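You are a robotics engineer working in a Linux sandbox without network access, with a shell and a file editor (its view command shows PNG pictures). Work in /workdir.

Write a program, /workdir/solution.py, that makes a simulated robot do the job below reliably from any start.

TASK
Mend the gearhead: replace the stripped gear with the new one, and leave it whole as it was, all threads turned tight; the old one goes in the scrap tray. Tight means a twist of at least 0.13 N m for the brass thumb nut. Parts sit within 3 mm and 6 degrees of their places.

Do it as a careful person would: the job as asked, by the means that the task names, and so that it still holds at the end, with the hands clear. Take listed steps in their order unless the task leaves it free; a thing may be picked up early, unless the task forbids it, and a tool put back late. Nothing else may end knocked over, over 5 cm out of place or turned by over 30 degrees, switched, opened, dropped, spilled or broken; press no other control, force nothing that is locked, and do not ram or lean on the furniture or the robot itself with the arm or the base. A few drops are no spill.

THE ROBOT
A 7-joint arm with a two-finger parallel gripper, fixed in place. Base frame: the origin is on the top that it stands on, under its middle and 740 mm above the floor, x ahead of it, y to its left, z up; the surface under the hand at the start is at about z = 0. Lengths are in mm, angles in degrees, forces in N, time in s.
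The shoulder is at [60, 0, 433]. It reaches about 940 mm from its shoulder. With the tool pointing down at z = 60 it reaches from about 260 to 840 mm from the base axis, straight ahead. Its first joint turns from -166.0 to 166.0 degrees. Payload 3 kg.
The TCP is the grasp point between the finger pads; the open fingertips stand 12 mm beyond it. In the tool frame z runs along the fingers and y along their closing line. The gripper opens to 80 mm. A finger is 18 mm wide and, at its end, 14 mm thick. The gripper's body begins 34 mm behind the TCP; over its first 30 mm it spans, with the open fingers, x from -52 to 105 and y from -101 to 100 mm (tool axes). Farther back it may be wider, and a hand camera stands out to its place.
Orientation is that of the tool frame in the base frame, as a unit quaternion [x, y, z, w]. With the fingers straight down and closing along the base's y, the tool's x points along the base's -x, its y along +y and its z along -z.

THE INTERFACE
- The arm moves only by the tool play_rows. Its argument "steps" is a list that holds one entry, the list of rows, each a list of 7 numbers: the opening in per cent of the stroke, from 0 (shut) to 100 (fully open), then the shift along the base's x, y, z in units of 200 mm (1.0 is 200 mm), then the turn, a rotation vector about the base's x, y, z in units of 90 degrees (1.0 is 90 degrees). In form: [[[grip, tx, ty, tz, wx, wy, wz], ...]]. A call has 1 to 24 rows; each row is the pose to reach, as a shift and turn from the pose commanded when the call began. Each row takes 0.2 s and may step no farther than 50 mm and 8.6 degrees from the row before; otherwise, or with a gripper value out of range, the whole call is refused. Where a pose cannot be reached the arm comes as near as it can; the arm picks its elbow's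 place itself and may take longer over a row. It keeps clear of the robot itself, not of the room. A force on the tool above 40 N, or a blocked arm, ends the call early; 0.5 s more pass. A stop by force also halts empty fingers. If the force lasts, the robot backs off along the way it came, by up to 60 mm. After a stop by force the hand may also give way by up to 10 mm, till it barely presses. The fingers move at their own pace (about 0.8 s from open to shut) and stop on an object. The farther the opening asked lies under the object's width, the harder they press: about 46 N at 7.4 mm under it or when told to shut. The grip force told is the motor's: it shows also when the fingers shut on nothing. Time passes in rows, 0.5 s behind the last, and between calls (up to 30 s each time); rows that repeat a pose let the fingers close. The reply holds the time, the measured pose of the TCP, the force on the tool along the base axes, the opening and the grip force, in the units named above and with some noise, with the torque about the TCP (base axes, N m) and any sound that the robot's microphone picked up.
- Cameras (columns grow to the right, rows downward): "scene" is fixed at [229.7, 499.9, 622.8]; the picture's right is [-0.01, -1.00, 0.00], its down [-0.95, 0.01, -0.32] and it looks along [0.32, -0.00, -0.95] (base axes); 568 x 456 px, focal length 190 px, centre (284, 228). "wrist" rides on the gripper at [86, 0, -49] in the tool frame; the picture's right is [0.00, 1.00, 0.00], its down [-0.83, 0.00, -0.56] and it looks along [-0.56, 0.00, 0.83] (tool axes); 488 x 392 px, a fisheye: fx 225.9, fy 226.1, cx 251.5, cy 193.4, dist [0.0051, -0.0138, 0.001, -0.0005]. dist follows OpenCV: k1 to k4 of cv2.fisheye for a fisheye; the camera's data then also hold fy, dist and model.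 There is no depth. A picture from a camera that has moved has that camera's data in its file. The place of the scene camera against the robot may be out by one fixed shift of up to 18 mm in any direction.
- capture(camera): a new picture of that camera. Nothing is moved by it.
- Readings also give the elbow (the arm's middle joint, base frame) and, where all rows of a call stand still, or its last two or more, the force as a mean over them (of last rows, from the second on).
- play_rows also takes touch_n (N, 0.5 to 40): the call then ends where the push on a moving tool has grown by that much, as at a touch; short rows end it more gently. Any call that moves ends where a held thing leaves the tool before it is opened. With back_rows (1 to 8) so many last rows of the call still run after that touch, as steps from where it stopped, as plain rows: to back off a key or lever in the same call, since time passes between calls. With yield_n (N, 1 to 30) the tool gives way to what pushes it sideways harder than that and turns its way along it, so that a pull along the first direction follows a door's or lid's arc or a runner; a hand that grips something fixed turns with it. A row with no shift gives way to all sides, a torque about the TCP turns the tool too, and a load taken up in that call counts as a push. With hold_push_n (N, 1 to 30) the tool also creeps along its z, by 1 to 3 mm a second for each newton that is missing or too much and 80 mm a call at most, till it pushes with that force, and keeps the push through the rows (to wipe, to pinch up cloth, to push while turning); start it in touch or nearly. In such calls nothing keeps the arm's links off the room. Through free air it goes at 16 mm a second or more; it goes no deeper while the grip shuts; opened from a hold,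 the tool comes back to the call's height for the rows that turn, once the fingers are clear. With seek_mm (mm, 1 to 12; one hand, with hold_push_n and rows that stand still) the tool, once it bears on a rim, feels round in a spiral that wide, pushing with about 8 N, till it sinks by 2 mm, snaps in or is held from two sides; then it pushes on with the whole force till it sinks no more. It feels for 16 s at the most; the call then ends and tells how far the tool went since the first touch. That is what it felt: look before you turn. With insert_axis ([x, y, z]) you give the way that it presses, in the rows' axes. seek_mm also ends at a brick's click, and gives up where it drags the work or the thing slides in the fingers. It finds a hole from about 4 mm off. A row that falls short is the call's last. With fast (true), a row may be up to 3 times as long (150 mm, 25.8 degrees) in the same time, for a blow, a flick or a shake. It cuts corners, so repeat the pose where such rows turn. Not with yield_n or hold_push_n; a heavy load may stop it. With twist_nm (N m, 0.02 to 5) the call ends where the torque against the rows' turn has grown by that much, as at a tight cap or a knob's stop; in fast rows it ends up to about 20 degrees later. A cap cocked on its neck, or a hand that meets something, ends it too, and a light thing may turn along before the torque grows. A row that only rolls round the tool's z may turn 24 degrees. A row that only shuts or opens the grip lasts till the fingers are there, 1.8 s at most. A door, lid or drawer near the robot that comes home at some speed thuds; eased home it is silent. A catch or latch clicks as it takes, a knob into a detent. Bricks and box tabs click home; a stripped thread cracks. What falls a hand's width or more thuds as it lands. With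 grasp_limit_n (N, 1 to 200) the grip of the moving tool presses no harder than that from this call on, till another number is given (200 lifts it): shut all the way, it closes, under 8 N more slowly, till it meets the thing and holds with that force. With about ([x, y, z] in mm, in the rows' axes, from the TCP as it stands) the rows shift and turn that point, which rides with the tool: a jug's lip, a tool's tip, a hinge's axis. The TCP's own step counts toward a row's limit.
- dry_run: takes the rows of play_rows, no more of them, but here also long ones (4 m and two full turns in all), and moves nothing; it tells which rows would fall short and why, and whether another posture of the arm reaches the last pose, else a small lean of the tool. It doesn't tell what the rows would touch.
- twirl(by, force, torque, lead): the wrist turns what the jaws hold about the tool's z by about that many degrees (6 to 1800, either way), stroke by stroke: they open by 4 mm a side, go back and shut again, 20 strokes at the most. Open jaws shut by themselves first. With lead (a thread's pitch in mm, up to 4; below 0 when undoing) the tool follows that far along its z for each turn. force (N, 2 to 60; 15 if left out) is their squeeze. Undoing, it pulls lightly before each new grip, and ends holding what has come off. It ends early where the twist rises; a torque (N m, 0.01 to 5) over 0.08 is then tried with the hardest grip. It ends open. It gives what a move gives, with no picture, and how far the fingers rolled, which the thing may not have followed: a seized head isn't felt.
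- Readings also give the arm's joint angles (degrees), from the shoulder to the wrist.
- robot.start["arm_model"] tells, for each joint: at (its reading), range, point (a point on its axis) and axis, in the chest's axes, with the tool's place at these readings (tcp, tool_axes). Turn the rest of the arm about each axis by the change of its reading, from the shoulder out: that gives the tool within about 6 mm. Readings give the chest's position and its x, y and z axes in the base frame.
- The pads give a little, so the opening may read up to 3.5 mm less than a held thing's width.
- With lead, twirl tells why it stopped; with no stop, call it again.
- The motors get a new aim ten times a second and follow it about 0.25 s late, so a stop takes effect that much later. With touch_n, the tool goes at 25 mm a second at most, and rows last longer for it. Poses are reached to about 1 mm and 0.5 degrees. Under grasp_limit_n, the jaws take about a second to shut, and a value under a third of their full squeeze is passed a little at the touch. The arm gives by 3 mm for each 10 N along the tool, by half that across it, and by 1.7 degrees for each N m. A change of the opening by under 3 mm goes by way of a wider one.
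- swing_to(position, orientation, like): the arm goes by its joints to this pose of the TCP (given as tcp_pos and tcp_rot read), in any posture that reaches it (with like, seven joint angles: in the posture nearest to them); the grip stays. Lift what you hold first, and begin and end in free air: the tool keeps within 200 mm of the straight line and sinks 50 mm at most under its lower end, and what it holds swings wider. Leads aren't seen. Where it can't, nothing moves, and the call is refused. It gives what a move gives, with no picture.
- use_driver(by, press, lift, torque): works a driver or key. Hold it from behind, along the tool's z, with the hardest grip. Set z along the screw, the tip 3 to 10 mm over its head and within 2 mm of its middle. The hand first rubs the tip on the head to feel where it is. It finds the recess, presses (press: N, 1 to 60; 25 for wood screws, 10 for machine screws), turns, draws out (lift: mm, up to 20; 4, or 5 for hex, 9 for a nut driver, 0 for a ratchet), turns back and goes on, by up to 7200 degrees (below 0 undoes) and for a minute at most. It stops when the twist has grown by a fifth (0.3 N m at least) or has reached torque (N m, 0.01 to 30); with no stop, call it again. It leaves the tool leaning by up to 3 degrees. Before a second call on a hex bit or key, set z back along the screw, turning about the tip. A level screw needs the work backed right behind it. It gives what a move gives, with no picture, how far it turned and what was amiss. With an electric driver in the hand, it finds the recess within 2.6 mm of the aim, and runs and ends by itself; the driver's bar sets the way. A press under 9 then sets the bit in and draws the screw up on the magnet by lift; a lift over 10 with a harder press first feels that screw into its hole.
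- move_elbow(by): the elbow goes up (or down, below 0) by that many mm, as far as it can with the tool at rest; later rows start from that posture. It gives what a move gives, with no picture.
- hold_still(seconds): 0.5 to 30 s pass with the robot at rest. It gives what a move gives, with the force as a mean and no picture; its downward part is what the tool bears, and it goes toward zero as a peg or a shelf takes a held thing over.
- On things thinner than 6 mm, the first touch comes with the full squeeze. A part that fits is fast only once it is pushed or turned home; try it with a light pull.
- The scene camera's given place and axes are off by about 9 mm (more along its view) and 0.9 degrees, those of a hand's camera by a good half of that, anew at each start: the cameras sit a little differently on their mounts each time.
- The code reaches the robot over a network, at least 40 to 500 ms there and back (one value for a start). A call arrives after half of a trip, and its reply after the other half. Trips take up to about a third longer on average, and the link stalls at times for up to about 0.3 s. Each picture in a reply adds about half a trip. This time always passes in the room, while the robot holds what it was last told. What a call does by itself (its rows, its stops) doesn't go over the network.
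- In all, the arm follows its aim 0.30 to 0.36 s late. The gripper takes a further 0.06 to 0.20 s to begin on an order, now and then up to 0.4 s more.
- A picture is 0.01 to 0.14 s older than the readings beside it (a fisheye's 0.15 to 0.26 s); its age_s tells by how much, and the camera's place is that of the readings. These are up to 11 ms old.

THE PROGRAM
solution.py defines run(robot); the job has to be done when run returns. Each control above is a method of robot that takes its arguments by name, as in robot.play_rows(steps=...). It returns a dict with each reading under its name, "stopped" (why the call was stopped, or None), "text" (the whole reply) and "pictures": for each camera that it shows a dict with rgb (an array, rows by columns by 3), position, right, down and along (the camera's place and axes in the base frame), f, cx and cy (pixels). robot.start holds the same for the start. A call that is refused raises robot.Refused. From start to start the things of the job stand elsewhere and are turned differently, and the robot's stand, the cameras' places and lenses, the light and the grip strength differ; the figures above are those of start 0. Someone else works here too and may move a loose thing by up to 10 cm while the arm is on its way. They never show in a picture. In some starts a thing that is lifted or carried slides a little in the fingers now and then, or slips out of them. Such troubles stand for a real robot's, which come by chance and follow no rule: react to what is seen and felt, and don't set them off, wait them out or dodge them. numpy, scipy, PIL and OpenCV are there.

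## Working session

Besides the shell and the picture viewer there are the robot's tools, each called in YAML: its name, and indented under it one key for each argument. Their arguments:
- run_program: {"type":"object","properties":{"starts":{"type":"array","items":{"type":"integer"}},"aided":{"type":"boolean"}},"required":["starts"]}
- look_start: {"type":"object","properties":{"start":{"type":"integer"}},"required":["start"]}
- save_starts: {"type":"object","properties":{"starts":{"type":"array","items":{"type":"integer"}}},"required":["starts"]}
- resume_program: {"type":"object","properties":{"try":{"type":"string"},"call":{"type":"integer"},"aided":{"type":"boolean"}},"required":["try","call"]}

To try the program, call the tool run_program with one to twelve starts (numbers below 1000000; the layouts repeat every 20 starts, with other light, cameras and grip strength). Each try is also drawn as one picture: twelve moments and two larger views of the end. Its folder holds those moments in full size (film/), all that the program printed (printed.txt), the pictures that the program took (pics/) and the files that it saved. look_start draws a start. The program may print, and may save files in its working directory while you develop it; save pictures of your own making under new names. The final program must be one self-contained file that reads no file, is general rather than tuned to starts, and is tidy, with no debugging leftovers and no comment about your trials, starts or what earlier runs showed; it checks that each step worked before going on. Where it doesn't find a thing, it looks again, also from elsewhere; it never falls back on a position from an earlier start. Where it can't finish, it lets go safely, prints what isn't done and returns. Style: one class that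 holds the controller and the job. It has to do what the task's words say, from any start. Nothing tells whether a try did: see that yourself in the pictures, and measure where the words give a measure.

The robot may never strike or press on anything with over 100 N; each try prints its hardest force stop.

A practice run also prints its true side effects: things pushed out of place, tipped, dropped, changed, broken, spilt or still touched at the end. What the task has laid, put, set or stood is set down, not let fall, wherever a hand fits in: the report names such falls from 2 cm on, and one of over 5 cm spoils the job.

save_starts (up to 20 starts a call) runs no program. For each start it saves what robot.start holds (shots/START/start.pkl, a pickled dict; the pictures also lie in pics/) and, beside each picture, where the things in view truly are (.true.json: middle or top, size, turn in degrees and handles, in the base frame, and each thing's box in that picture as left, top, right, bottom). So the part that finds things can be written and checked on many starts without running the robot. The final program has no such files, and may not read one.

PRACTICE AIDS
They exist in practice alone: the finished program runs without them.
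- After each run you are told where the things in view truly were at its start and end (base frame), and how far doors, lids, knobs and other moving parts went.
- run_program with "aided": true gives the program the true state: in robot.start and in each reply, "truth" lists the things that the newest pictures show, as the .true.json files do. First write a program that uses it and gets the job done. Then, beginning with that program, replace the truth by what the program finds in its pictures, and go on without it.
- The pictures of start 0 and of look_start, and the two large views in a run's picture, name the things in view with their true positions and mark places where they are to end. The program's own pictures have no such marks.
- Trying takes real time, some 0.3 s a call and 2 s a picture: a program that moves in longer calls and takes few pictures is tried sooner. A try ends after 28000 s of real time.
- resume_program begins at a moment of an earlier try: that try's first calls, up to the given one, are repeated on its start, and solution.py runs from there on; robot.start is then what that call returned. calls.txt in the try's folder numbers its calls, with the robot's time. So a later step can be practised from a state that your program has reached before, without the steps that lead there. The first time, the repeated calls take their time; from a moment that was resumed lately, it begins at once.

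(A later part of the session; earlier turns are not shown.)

```bash
cd /workdir && sed -n 450,890p src/p4_job.py; cat dev/shim.py; cat build.sh
```

```text
        self.hold[1, 3] -= (self.hold @ handle)[1, 3]
        self.hold_seen = self.hold_in_picture(self.look())

    def hold_in_picture(self, view):
        """The held part's pose in the tool's frame, as it looks in this view."""
        part, pose = self.held, self.tool @ self.hold
        if "drums" not in part:
            return inv(self.tool) @ fit([view], part, pose, range(6), (8, 5, 3, 2, 2))[1]

        def moved(values):
            return frame((values[0], 0, values[1]), (0, values[2], 0)) @ self.hold

        def merit(values):
            return likeness(patches, part, self.tool @ moved(values)) - 0.004 * values[0] ** 2 - 1e-4 * values[2] ** 2

        patches = [patch(view, part, middle_of(part, pose), 10)]
        score, values = max((climb(merit, start, (1, 1, 3), 3) for start in ((0, 0, 0), (0, 5, 0))),
                            key=lambda result: result[0])
        LOG("hold", part["name"], score, values)
        return moved(values)

    def check_hold(self):
        """Looks whether the held part has slid in the fingers, and takes that into account."""
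        view = self.look()
        seen = self.hold_in_picture(view)
        slide = seen @ inv(self.hold_seen)
        LOG("slide", self.held["name"], slide[:3, 3], turn_of(slide))
        if "drums" not in self.held:
            self.hold = seen
        elif norm(slide[:3, 3]) > 30:
            self.hold, self.hold_seen = slide @ self.hold, seen
        return view

    def let_go(self):
        """Opens the fingers and draws them back."""
        part, self.held = self.held, None
        part["pose"] = self.tool @ self.hold
        self.set_fingers(self.width + 14)
        self.move(self.tool @ level(z=-HOVER), 20)

    def grasps_along_axis(self, part):
        handle = part["pose"] @ part["handle"]
        return [handle @ level(yaw=yaw) @ DOWN for yaw in (range(0, 360, 10) if "drums" in part else (90, 270))]

    def fetch(self, part):
        """Picks a part up from the table, from straight above; it is first stood up in the open if need be."""
        for _ in range(6):
            self.locate(part)
            if tilt_of(part["pose"]) < 15:
                grasps = self.grasps_along_axis(part)
                grasp = self.best_pose(grasps, [self.effort(each) for each in grasps], part, part["width"] + 14, 9)
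                if grasp is not None:
                    self.grip(part, grasp, part["width"])
                    self.move(raised(self.tool, HOVER), 15)
                    return
            self.stand_up(part)
        raise RuntimeError(f"the {part['name']} would not stand up")

    def stand_up(self, part):
        """Takes a round part across its widest drum with the hand leaning, and sets it down more upright."""
        if "drums" not in part:
            raise RuntimeError(f"the {part['name']} lies where the hand cannot take it")
        pose, width = part["pose"], 2 * part["widest"][0]
        middle, floor = middle_of(part, pose), self.floor_at(pose[:3, 3])
        yaws = heading(pose[:, 2]) + np.array([0, 180]) if tilt_of(pose) % 180 > 15 else range(0, 360, 10)
        grasps, costs, leans = [], [], []
        for yaw in yaws:
            for first in LEANS:
                grasp = pointing_down(middle, yaw) @ lean(first)
                lowest = apply(grasp, finger_points(width))[:, 2].min()
                grasp = grasp @ level(z=min((lowest - floor - 3) / -grasp[2, 2], -2))
                tilts = np.array([tilt_of(pointing_down(middle, yaw) @ lean(last) @ inv(grasp) @ pose)
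                                  for last in LEANS])
                outcome = np.min([rest + 2 * np.abs(tilts - rest) for rest in part["rests"]], axis=0)
                outcome = 4 * outcome + 0.3 * np.abs(LEANS)
                grasps.append(grasp)
                costs.append(outcome.min() + 0.3 * abs(first) + self.effort(grasp))
                leans.append(LEANS[outcome.argmin()])
        grasp = self.best_pose(grasps, costs, part, width + 14, 4)
        if grasp is None:
            raise RuntimeError(f"the {part['name']} lies where the hand cannot take it")
        LOG("stand_up", yaw_and_lean(grasp), self.room(grasp, self.obstacles(part), width + 14))
        self.grip(part, grasp, width)
        self.move(raised(self.tool, 6) @ level(z=-HOVER), 10)
        self.park(next(last for each, last in zip(grasps, leans) if each is grasp))

    def poses_over(self, spot, floor, leaning=0.0):
        """Tool poses, one for each of many yaws, at which the held part rests on a floor at this spot."""
        poses = []
        for yaw in range(0, 360, 15):
            tool = pointing_down((0, 0, 0), yaw) @ lean(leaning)
            points = apply(tool @ self.hold, self.held["points"])
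            poses.append(shifted(tool, np.r_[spot[:2] - points[:, :2].mean(axis=0), floor - points[:, 2].min()]))
        return poses

    def park(self, leaning=0.0):
        """Sets the held part down on a free spot of the table."""
        part = self.held
        for _ in range(8):
            spots = self.free_spots(part)
            if not len(spots):
                break
            poses = self.poses_over(spots[0], 0, leaning)
            goal = self.best_pose(poses, [self.effort(pose) for pose in poses], least=4 if leaning else 22)
            if goal is not None:
                self.travel(self.within_reach(raised(goal, 70)))
                view = self.check_hold()
                view["blockers"] = view["blockers"] + view["load"]
                bare, count = layer([view], "bare", spots[0] + np.vstack([ring(radius, 0, 24) for radius in
                                                                           range(5, int(part["room"]) - 15, 8)]))
                LOG("park", spots[0], bare[count > 0].mean() if count.any() else None, count.mean())
                if (bare[count > 0] < 0.3).sum() < 0.25 * max(count.sum(), 20):
                    return self.set_down(goal, 0)
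            self.taken.append((spots[0], 0))
        raise RuntimeError(f"there is no room for the {part['name']}")

    def set_down(self, goal, floor):
        """Lowers the held part over a goal till it touches the floor there, and lets go."""
        gap = apply(goal @ self.hold, self.held["points"])[:, 2].min() - floor
        self.move(raised(goal, 14 - gap), 30)
        self.creep(raised(self.tool, -20), 2.5, 2)
        LOG("set_down", apply(self.tool @ self.hold, self.held["points"])[:, 2].min() - floor)
        self.let_go()

    def seat(self, seat, mouth, twist):
        """Lowers the held part onto its pin or shaft, which it meets this far above the seat, and works it home.

        twist: the turns about the tool's z that let it past what else it meets on its way down.
        """
        def gap():
            return (self.tool @ self.hold)[2, 3] - seat[2, 3]

        self.come_down(raised(seat, mouth + 5) @ inv(self.hold))
        free = self.force
        for turn in twist:
            self.creep(raised(self.tool, -gap() - 3), 3, 2)
            LOG("seat", gap(), self.force - free)
            if gap() < 1.5:
                return
            if gap() > mouth - 3.5:
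                self.play([self.tool] * 3, hold_push_n=6, seek_mm=4)
                LOG("seek", gap(), self.tool[:3, 3] - (seat @ inv(self.hold))[:3, 3])
                continue
            self.play([self.tool] * 3)
            ease = 0.15 * (self.force - free) * (1, 1, 0)
            self.play(steps_between(self.tool, shifted(self.tool, ease) @ level(yaw=turn), turn=2.5), hold_push_n=4)
            LOG("twist", turn, gap(), ease)
        if gap() >= 1.5:
            raise RuntimeError(f"the {self.held['name']} does not go home")

    # ------------------------------------------------------------ thumb nuts

    def over_stud(self, nut, z, roll):
        return self.at_roll(np.r_[nut["pose"][:2, 3], z], roll)

    def stroke(self, way, **options):
        """Grips, turns a nut by one stroke along its thread (1: off, -1: on), lets go and turns back."""
        def row(opening, share):
            return [opening / 0.8, 0, 0, way * share * STROKE / 360 * PITCH / 200, 0, 0, way * share * STROKE / 90]

        shares = np.arange(1, 11) / 10
        rise = row(0, 1)[3]
        back = [[*row(NUT_OPENING, 1 - share)[:3], rise, *row(0, 1 - share)[4:]] for share in (0, *shares)]
        self.opening = NUT_OPENING
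        return self.call([row(NUT_SQUEEZE, share) for share in (0, *shares)] + back, **options)

    def roll_to(self, goal):
        """Turns the open hand about its own axis."""
        turn = self.roll_of(self.tool) - self.roll_of(goal)
        count = int(abs(turn) / 23) + 1
        self.call([[self.opening / 0.8, 0, 0, 0, 0, 0, turn * index / count / 90] for index in range(1, count + 1)])
        self.settle(goal)

    def reach_for_nut(self, nut, roll):
        """Brings the open fingers down round a nut on its stud."""
        self.travel(self.over_stud(nut, NUT_GRIP_Z + HOVER, roll), NUT_OPENING + 4, nut)
        view = self.look()
        nut["pose"] = track([view], nut, nut["pose"], [2])[1] if nut.get("turned") else nut["pose"]
        self.sighting(nut, [view])
        nut["turned"], self.opening = True, NUT_OPENING
        self.settle(self.over_stud(nut, self.tool[2, 3], roll))
        if self.creep(self.over_stud(nut, nut["pose"][2, 3] + NUT_GRIP_Z - NUT_SEAT_Z, roll), 8):
            raise RuntimeError("the fingers met something on their way to the thumb nut")

    def unscrew(self, nut):
        self.reach_for_nut(nut, ROLL_OFF)
        for _ in range(18):
            self.settle(self.over_stud(nut, nut["pose"][2, 3] + NUT_GRIP_Z - NUT_SEAT_Z, ROLL_OFF), 1.5)
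            if stopped := self.stroke(1):
                raise RuntimeError(stopped)
            nut["pose"] = raised(nut["pose"], STROKE / 360 * PITCH)
            if nut["pose"][2, 3] > NUT_SEAT_Z + THREAD:
                nut["pose"][2, 3] = NUT_SEAT_Z + THREAD
                self.settle(self.over_stud(nut, nut["pose"][2, 3] + nut["handle"][2, 3], ROLL_OFF))
                self.take(nut, nut["width"])
                if not self.creep(raised(self.tool, 12), 10, 2):
                    self.move(raised(self.tool, 20))
                    return
                self.held = None
                self.set_fingers(NUT_OPENING)
        raise RuntimeError("the thumb nut does not come off")

    def screw_on(self, nut):
        """Turns a nut that stands on its stud down till it is tight."""
        for count in range(18):
            z = NUT_GRIP_Z + max(THREAD - 1.5 - count * STROKE / 360 * PITCH, 0.3)
            self.settle(self.over_stud(nut, z, ROLL_ON), 1.5)
            if self.stroke(-1, twist_nm=SNUG):
                LOG("snug", count, self.twist, self.roll_of(self.tool))
                if self.tighten(nut):
                    return
                self.roll_to(self.over_stud(nut, z, ROLL_ON))
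        raise RuntimeError("the thumb nut does not get tight")

    def tighten(self, nut):
        """Turns on in small steps with the hardest grip, feeling the twist at each. Tells whether it got tight."""
        self.set_fingers(NUT_OPENING)
        if self.roll_of(self.tool) > ROLL_OFF - 120:
            self.roll_to(self.over_stud(nut, NUT_GRIP_Z, ROLL_OFF - 120))
        self.settle(level(*nut["pose"][:2, 3], NUT_GRIP_Z) @ frame(turn=turn_of(self.tool)))
        self.set_fingers(0, grasp_limit_n=nut["squeeze"])
        twists, tight = [0.0] * 6, False
        while not tight and len(twists) < 26 and (len(twists) < 12 or np.mean(twists[-3:]) > 0.05):
            self.move(self.tool @ level(yaw=6))
            twists.append(self.twist)
            tight = np.mean(twists[-2:]) > TIGHT or np.mean(twists[-6:]) > 0.8 * TIGHT
        LOG("tighten", tight, twists[6:])
        self.set_fingers(NUT_OPENING)
        return tight

    # ------------------------------------------------------------ the steps

    def on_gearhead(self, part):
        return part["pose"] is not None and part["pose"][2, 3] > 50

    def remove_nut(self, nut):
        if self.on_gearhead(nut):
            self.unscrew(nut)
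            self.park()
        else:
            self.locate(nut)

    def remove_cover(self):
        cover = self.cover
        if not self.on_gearhead(cover):
            return self.locate(cover)
        grasps = self.grasps_along_axis(cover)
        self.grip(cover, min(grasps, key=lambda grasp: abs(self.roll_of(grasp) + 45)), cover["width"])
        self.head = raised(cover["pose"], -RIM_Z)
        if self.creep(raised(self.tool, 50), 15, 5):
            raise RuntimeError("the cover sticks")
        self.move(raised(self.tool, 45), 20)
        self.park()

    def gear_grasp(self, pose):
        """The tool on the hub of a gear in the case, with the camera's side toward the shaft."""
        return pointing_down(apply(pose, (0, 0, self.new_gear["handle"][2, 3])), heading(self.head[:, 0]))

    def gear_in_case(self, gear):
        """Measures a gear on the pin from two sides. Gives its likeness and pose."""
        seat = self.head @ level(PIN_X, 0, GEAR_SEAT_Z)
        views = []
        for ahead, aside in ((-35, 45), (-35, -45)):
            self.travel(raised(self.gear_grasp(seat), 85) @ level(ahead, aside))
            views.append(self.look())
        score, pose = max((track(views, gear, raised(seat, up), (0, 1, 2)) for up in (0, 11)),
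                          key=lambda result: result[0])
        LOG("gear_in_case", score, (inv(seat) @ pose)[:3, 3])
        return score, pose, views

    def scrap_old_gear(self):
        gear = self.old_gear
        if gear["pose"] is None or self.on_gearhead(gear):
            score, pose, views = self.gear_in_case(gear)
            if score < 0.35:
                raise RuntimeError("the stripped gear is not to be seen on its pin")
            gear["pose"] = track(views, gear, raised(pose, GEAR_SEAT_Z - pose[2, 3]))[1]
            self.grip(gear, self.gear_grasp(gear["pose"]), gear["width"], sight=False)
            if self.creep(raised(self.tool, 38), 15, 5):
                raise RuntimeError("the stripped gear sticks")
            self.move(raised(self.tool, 50), 20)
        else:
            self.fetch(gear)
        self.lay_in_tray()
        view = self.find_tray()
        score, gear["pose"] = track([view], gear, resting(gear, middle_of(gear, gear["pose"]), TRAY_FLOOR, 0))
        LOG("in tray", score, (inv(self.tray["pose"]) @ gear["pose"])[:3, 3])
        if score < 0.3 or not self.floor_at(gear["pose"][:3, 3]):
            raise RuntimeError("the stripped gear is not in the tray")

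    def lay_in_tray(self):
        for _ in range(4):
            self.find_tray()
            tray, poses, costs = self.tray["pose"], [], []
            for spot in lattice((0, -22, 22), (0, -14, 14), [0]):
                for leaning in (0, -10, 10):
                    poses += self.poses_over(apply(tray, spot), TRAY_FLOOR, leaning)
                    costs += [self.effort(pose) + 3 * norm(spot) + 12 * abs(leaning) for pose in poses[len(costs):]]
            goal = self.best_pose(poses, costs)
            if goal is None:
                raise RuntimeError("the hand cannot get into the tray")
            self.travel(self.within_reach(raised(goal, 90)))
            score, pose = self.matches([self.check_hold()], self.tray, tray[:3, 3], 140, 1)[0]
            LOG("tray again", score, (pose - tray)[:2, 3])
            if norm(pose[:2, 3] - tray[:2, 3]) < 15:
                return self.set_down(goal, TRAY_FLOOR)
        raise RuntimeError("the scrap tray does not stay put")

    def find_tray(self):
        self.sweep = []
        for point in self.leads_to(self.tray):
            view = self.look_at(point, height=210)
            score, pose = self.matches([view], self.tray, point, 140, 1)[0]
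            LOG("tray", score, pose[:2, 3])
            if score > 0.5:
                self.tray["pose"] = pose
                return view
        raise RuntimeError("the scrap tray is not to be seen")

    def align_hold(self):
        """A round part has no yaw of its own, so it is given the tool's."""
        turn = heading((inv(DOWN) @ self.hold)[:, 0])
        self.hold, self.hold_seen = self.hold @ level(yaw=-turn), self.hold_seen @ level(yaw=-turn)

    def fit_new_gear(self):
        gear = self.new_gear
        self.fetch(gear)
        self.align_hold()
        seat = self.head @ level(PIN_X, 0, GEAR_SEAT_Z)
        self.travel(raised(seat, 105) @ inv(self.hold))
        self.check_hold()
        self.seat(seat, PIN_TOP_Z - GEAR_SEAT_Z, (8, 8, -16, -16, 24, 16, -30, -20, 30, 20))
        self.let_go()
        score, gear["pose"], _ = self.gear_in_case(gear)
        if score < 0.35 or gear["pose"][2, 3] > GEAR_SEAT_Z + 4:
            raise RuntimeError("the new gear is not home")

    def fit_cover(self):
        cover = self.cover
        self.locate(cover)
        seat = raised(self.head, RIM_Z)
        grasps = self.grasps_along_axis(cover)
        costs = [abs(self.roll_of(seat @ inv(cover["pose"]) @ grasp) + 45) for grasp in grasps]
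        grasp = self.best_pose(grasps, costs, cover, cover["width"] + 14, 9)
        if grasp is None:
            raise RuntimeError("the cover lies where the hand cannot take it")
        self.grip(cover, grasp, cover["width"])
        self.move(raised(self.tool, HOVER), 15)
        self.travel(raised(seat, 95) @ inv(self.hold))
        self.check_hold()
        self.come_down(raised(seat, 75) @ inv(self.hold))
        self.seat(seat, 38, (1.5, -3, 4.5, -6, 3, 0))
        self.let_go()
        self.check_cover()

    def check_cover(self):
        views = [self.look()]
        self.travel(raised(self.tool, 40) @ level(-30, 40))
        views.append(self.look())
        share, pose = fit(views, self.cover, raised(self.head, RIM_Z), range(6), (6, 4, 2, 2))
        LOG("cover", share, (inv(self.head) @ pose)[:3, 3], turn_of(inv(self.head) @ pose))
        if share < 0.5 or abs(pose[2, 3] - RIM_Z) > 1.5 or tilt_of(pose) > 1.5:
            raise RuntimeError("the cover is not home")
        self.cover["pose"] = fit(views, self.cover, raised(self.head, RIM_Z), (0, 1, 5), (3, 2, 2))[1]
        self.head = raised(self.cover["pose"], -RIM_Z)

    def fit_nut(self, nut):
        stud = apply(self.head, (*nut["stud"], NUT_SEAT_Z + THREAD))
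        if self.on_gearhead(nut):
            self.reach_for_nut(nut, ROLL_ON)
        else:
            self.fetch(nut)
            self.align_hold()
            seat = self.at_roll(stud, ROLL_ON) @ DOWN
            self.travel(raised(seat, 40) @ inv(self.hold))
            self.check_hold()
            self.seat(seat, STUD_TOP_Z - stud[2], (20, -20, 20, -20))
            nut["pose"], self.held = level(*stud), None
            self.set_fingers(NUT_OPENING)
        self.screw_on(nut)
        self.move(raised(self.tool, HOVER), 20)
        views = [self.look()]
        self.move(self.tool @ level(-60, 0, -20))
        views.append(self.look())
        score, nut["pose"] = track(views, nut, raised(level(*stud), -THREAD), (0, 1, 2))
        LOG("nut", score, (inv(self.head) @ nut["pose"])[:3, 3])
        if score < 0.35 or nut["pose"][2, 3] > NUT_SEAT_Z + 1.5:
            raise RuntimeError("the thumb nut is not down")

    def recover(self):
        """After a failed step: takes the hand clear, and sets down what it holds."""
        if not self.held and self.width < 24:
            self.set_fingers(30)
        self.creep(raised(self.tool, 45), 20, 5)
        if self.held:
            self.park()

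    def run(self):
        first, second = self.nuts
        steps = [("find the gearhead", self.find_gearhead),
                 ("take off the first thumb nut", lambda: self.remove_nut(first)),
                 ("take off the second thumb nut", lambda: self.remove_nut(second)),
                 ("take off the cover", self.remove_cover),
                 ("put the stripped gear in the scrap tray", self.scrap_old_gear),
                 ("fit the new gear", self.fit_new_gear),
                 ("put the cover back", self.fit_cover),
                 ("tighten the first thumb nut", lambda: self.fit_nut(first)),
                 ("tighten the second thumb nut", lambda: self.fit_nut(second))]
        while steps and self.attempt(*steps[0]):
            steps.pop(0)
        self.retire()
        print("Not done: " + "; ".join(name for name, _ in steps) if steps else "The gearhead is mended.")

    def attempt(self, name, step):
        for count in range(3):
            try:
                if count:
                    self.recover()
                LOG("STEP", name)
                step()
                return True
            except (RuntimeError, self.robot.Refused) as trouble:
                print(f"Trying to {name}: {trouble}.")
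                LOG("TROUBLE", trouble)
        return False

    def retire(self):
        try:
            if self.held:
                self.recover()
            self.move(raised(self.tool, max(SAFE_Z - self.tool[2, 3], 0)))
        except (RuntimeError, self.robot.Refused) as trouble:
            print(f"Taking the hand clear: {trouble}.")


def run(robot):
    Mender(robot).run()


# ---- development shim
import pickle, time, traceback
DBG=[]
_LOG=open('log.txt','w'); _S={'t':0,'n':0,'pic':0}; _P=[]
np.set_printoptions(precision=2,suppress=True,linewidth=250)
def LOG(*a):
    if a[0]=='STEP':
        d={k:v for k,v in _S['m'].__dict__.items() if k not in('robot','sweep')}
        d['survey_views']=[{k:v for k,v in w.items() if k in('rgb','position','right','down','along','f','fy','cx','cy','dist','model','fingers')} for w in d['survey_views']]
        pickle.dump(d,open('state_%d.pkl'%_S['n'],'wb'))
    print('[%d %.0fs p%d]'%(_S['n'],_S['t'],_S['pic']-1),*['%.3f'%x if isinstance(x,(float,np.floating)) else x for x in a],file=_LOG,flush=True)
class _Spy:
    def __init__(s,r): s._r=r; s.start=r.start; s.Refused=r.Refused; s.calls=open('trace.txt','w')
    def __getattr__(s,n):
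        def f(**k):
            o=getattr(s._r,n)(**k); _S['n']+=1
            if o.get('time_s'): _S['t']=o['time_s']
            if n=='capture':
                m=_S['m']; _S['pic']+=1
                _P.append(dict(pic=o['pictures'][k['camera']],tool=m.tool,width=m.width,mount=m.mount.copy(),tint=m.tint,head=m.head,hold=m.hold,held=m.held and m.held['name'],truth=o.get('truth')))
                tr=[(t['name'][:11],t['centre'],t['tilt']) for t in o.get('truth') or [] if 'centre' in t and norm(np.array(t['centre'])-m.tool[:3,3])<190 and any(w in t['name'] for w in('gear','nut'))]
                print(_S['n'],'pic',_S['pic']-1,tr,file=s.calls,flush=True)
            elif 'tcp_pos' in o:
                T=frame(o['tcp_pos'],Rotation.from_quat(o['tcp_rot']).as_rotvec(degrees=True)); y,w=yaw_and_lean(T)
                print(_S['n'],n[:5],len(k['steps'][0]) if 'steps' in k else '',{a:b for a,b in k.items() if a!='steps'} or '','t',o['time_s'],o['tcp_pos'],'yaw %.1f'%y,w[:2].round(1),'F',o.get('mean force',o['ft_force']),'Tz',o['torque'][2],'w',o['width'],o['gripper_force'],'j',[round(x) for x in o['joint angles']],(o['stopped'] or '')[:90],''.join(l for l in o['text'].split('\n') if l.startswith(('sound','heard'))),file=s.calls,flush=True)
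                m=_S.get('m')
                if m and m.held and o.get('truth'):
                    key={'thumb nut':'thumb','cover':'gearhead cover','new gear':'new gear','stripped gear':'stripped gear'}[m.held['name']]
                    c=[(apply(inv(T),t['centre']),t['tilt']) for t in o['truth'] if 'centre' in t and key in t['name']]
                    if c:
                        c=min(c,key=lambda e:norm(e[0])); last=_S.get('inhand')
                        if not last or last[2] is not m.held or norm(last[0]-c[0])>1.6 or abs(last[1]-c[1])>1.5:
                            _S['inhand']=(*c,m.held); LOG('  TRUE in hand',m.held['name'],c[0].round(1),c[1])
                elif m and not m.held: _S['inhand']=None
                extra=set(o)-_S.setdefault('keys',set())
                if extra: _S['keys']|=extra; print('   newkeys',{a:str(o[a])[:200] for a in extra if _S['n']>1 and a not in('truth','pictures')},file=s.calls,flush=True)
            return o
        return f
def run(robot):
    m=_S['m']=Mender(_Spy(robot)); t0=time.time()
    try: (globals().get('HOOK') or Mender.run)(m)
    except Exception: traceback.print_exc()
    finally: pickle.dump(_P,open('log.pkl','wb')); print('sim %.0f s, real %.0f s, cpu %.0f'%(_S['t'],time.time()-t0,time.process_time()))
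#!/bin/sh
cd /workdir; cat src/p1_*.py src/p2_*.py src/p3_*.py src/p4_*.py dev/shim.py $1 > solution.py; python3 -m py_compile solution.py
```

```bash
cd /workdir && ./build.sh && cat dev/show.py dev/lib.py dev/off.py dev/h3.py && ls runs && python3 dev/show.py runs/019_start0 0,1,2,3 2 1.5 && grep -h tighten runs/014_start{0,6,8,10}/log.txt | grep -v STEP
```

```text
import sys,pickle; sys.path.insert(0,'dev')
from mont import mont
import cv2
L=pickle.load(open(sys.argv[1]+'/log.pkl','rb'))
idx=[int(i) for i in sys.argv[2].split(',')]
ims=[]
for i in idx:
    im=L[i]['pic']['rgb'][...,::-1].copy(); cv2.putText(im,str(i)+' '+L[i].get('tag',''),(4,14),0,0.45,(0,255,255),1); ims.append(im)
mont(ims,'z.png',cols=int(sys.argv[3]),sc=float(sys.argv[4]),gamma=0.85)
import glob,pickle,json,time,sys
src=''.join(open(f).read() for f in sorted(glob.glob('/workdir/src/p[1-3]_*.py')))
exec(compile(src,'src','exec'))
np.set_printoptions(precision=2,suppress=True,linewidth=200)
sys.path.insert(0,'/workdir/dev')
from mont import mont
def truth_of(L):
    T={}
    for l in L:
        for t in l.get('truth') or []:
            if 'centre' in t or 'top' in t: T.setdefault(t['name'],t)
    return T
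def draw(view,thing,pose,sc=3,pad=25):
    im=cv2.resize(np.asarray(view['rgb'])[...,::-1],None,fx=sc,fy=sc,interpolation=cv2.INTER_CUBIC)
    im=(255*(im/255.)**.8).astype(np.uint8)
    if 'drums' in thing:
        e=np.vstack([ring(r,z,int(16+1.4*r)) for r,*zs in thing['drums'] for z in zs]+[ring(3,0),ring(3,thing['drums'][-1][2])])
        e=e[~hidden(e,apply(inv(pose),camera_pose(view)[:3,3]),[s+(0,0,0,.2) for s in thing['solids']])]
    else: e=visible_edges(view,thing,pose)
    if not len(e): return im[:50,:50]
    uv=project(view,apply(pose,e[:,:3]))
    for u in uv: cv2.circle(im,tuple((((u+.5)*sc-.5)*16).astype(int)),16,(0,255,0),-1,cv2.LINE_AA,4)
    a=np.maximum((uv.min(0)-pad)*sc,0).astype(int); b=((uv.max(0)+pad)*sc).astype(int)
    return im[a[1]:b[1],a[0]:b[0]]
DBG=[]
import glob,pickle,sys
src=''.join(open(f).read() for f in sorted(glob.glob('/workdir/src/p[1-4]_*.py')))
exec(compile(src,'src','exec'))
np.set_printoptions(precision=2,suppress=True,linewidth=200)
DBG=[]
def LOG(*a): print(*a)
def load(f):
    m=Mender.__new__(Mender); d=pickle.load(open(f,'rb')); m.__dict__.update(d); m.sweep=[]; m.arm=pickle.load(open("/workdir/shots/0/start.pkl","rb"))["arm_model"]
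    for t,T in ((m.cover,COVER),(m.tray,TRAY),(m.leaflet,LEAFLET),(m.old_gear,OLD_GEAR),(m.new_gear,NEW_GEAR),(m.nuts[0],NUT),(m.nuts[1],NUT)): t.update(T)
    vs=[]
    for p in d['survey_views']:
        v=make_view(p,m.mount,m.tint,(*m.head[:2,3],250)); v['fingers']=p['fingers']; vs.append(m.with_blockers(v))
    m.survey_views=vs
    return m


def HOOK(m):
    m.move(raised(m.tool,80))
    m.move(shifted(m.tool,(130,20,0)))
    T=frame((300,500,430),(0,-90,0))@frame(turn=turn_of(m.tool))
    try: m.move(frame((260,490,430),(0,-45,0))@frame(turn=turn_of(m.tool))); m.move(T)
    except RuntimeError as e: print(e)
    print(m.joints); m.robot.capture(camera='scene')
    for a in (90,90,90):
        try: m.move(m.tool@level(yaw=-a))
        except RuntimeError as e: print(e)
        print(m.joints); m.robot.capture(camera='scene')
002_start6
003_start0
004_start0
005_start0
006_start0
007_start0
008_start0
009_start0
010_start1
010_start10
010_start11
010_start12
010_start2
010_start26
010_start3
010_start4
010_start5
010_start7
010_start8
010_start9
011_start0
012_start0
012_start3
012_start4
012_start5
013_start4
014_start0
014_start1
014_start10
014_start11
014_start12
014_start13
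014_start14
014_start2
014_start3
014_start6
014_start7
014_start8
015_start3
016_start0
017_start0
018_start0
019_start0
[222 587s p48] tighten True [0.15, 0.13, 0.25, 0.33]
[266 698s p55] tighten True [0.09, 0.2, 0.25, 0.27]
[352 818s p84] tighten True [0.08, 0.24, 0.25]
[390 918s p91] tighten True [0.21, 0.39]
[211 518s p39] tighten True [0.07, 0.04, -0.02, 0.12, 0.13, 0.23, 0.24, 0.24, 0.31]
[256 622s p46] tighten False [0.0, 0.01, 0.05, 0.0, 0.06, -0.03]
[264 635s p46] tighten True [0.17, 0.33]
[225 571s p44] tighten True [0.12, 0.21, 0.18, 0.23, 0.28]
[271 684s p51] tighten True [0.07, 0.04, 0.07, 0.14, 0.19, 0.27, 0.35]
```

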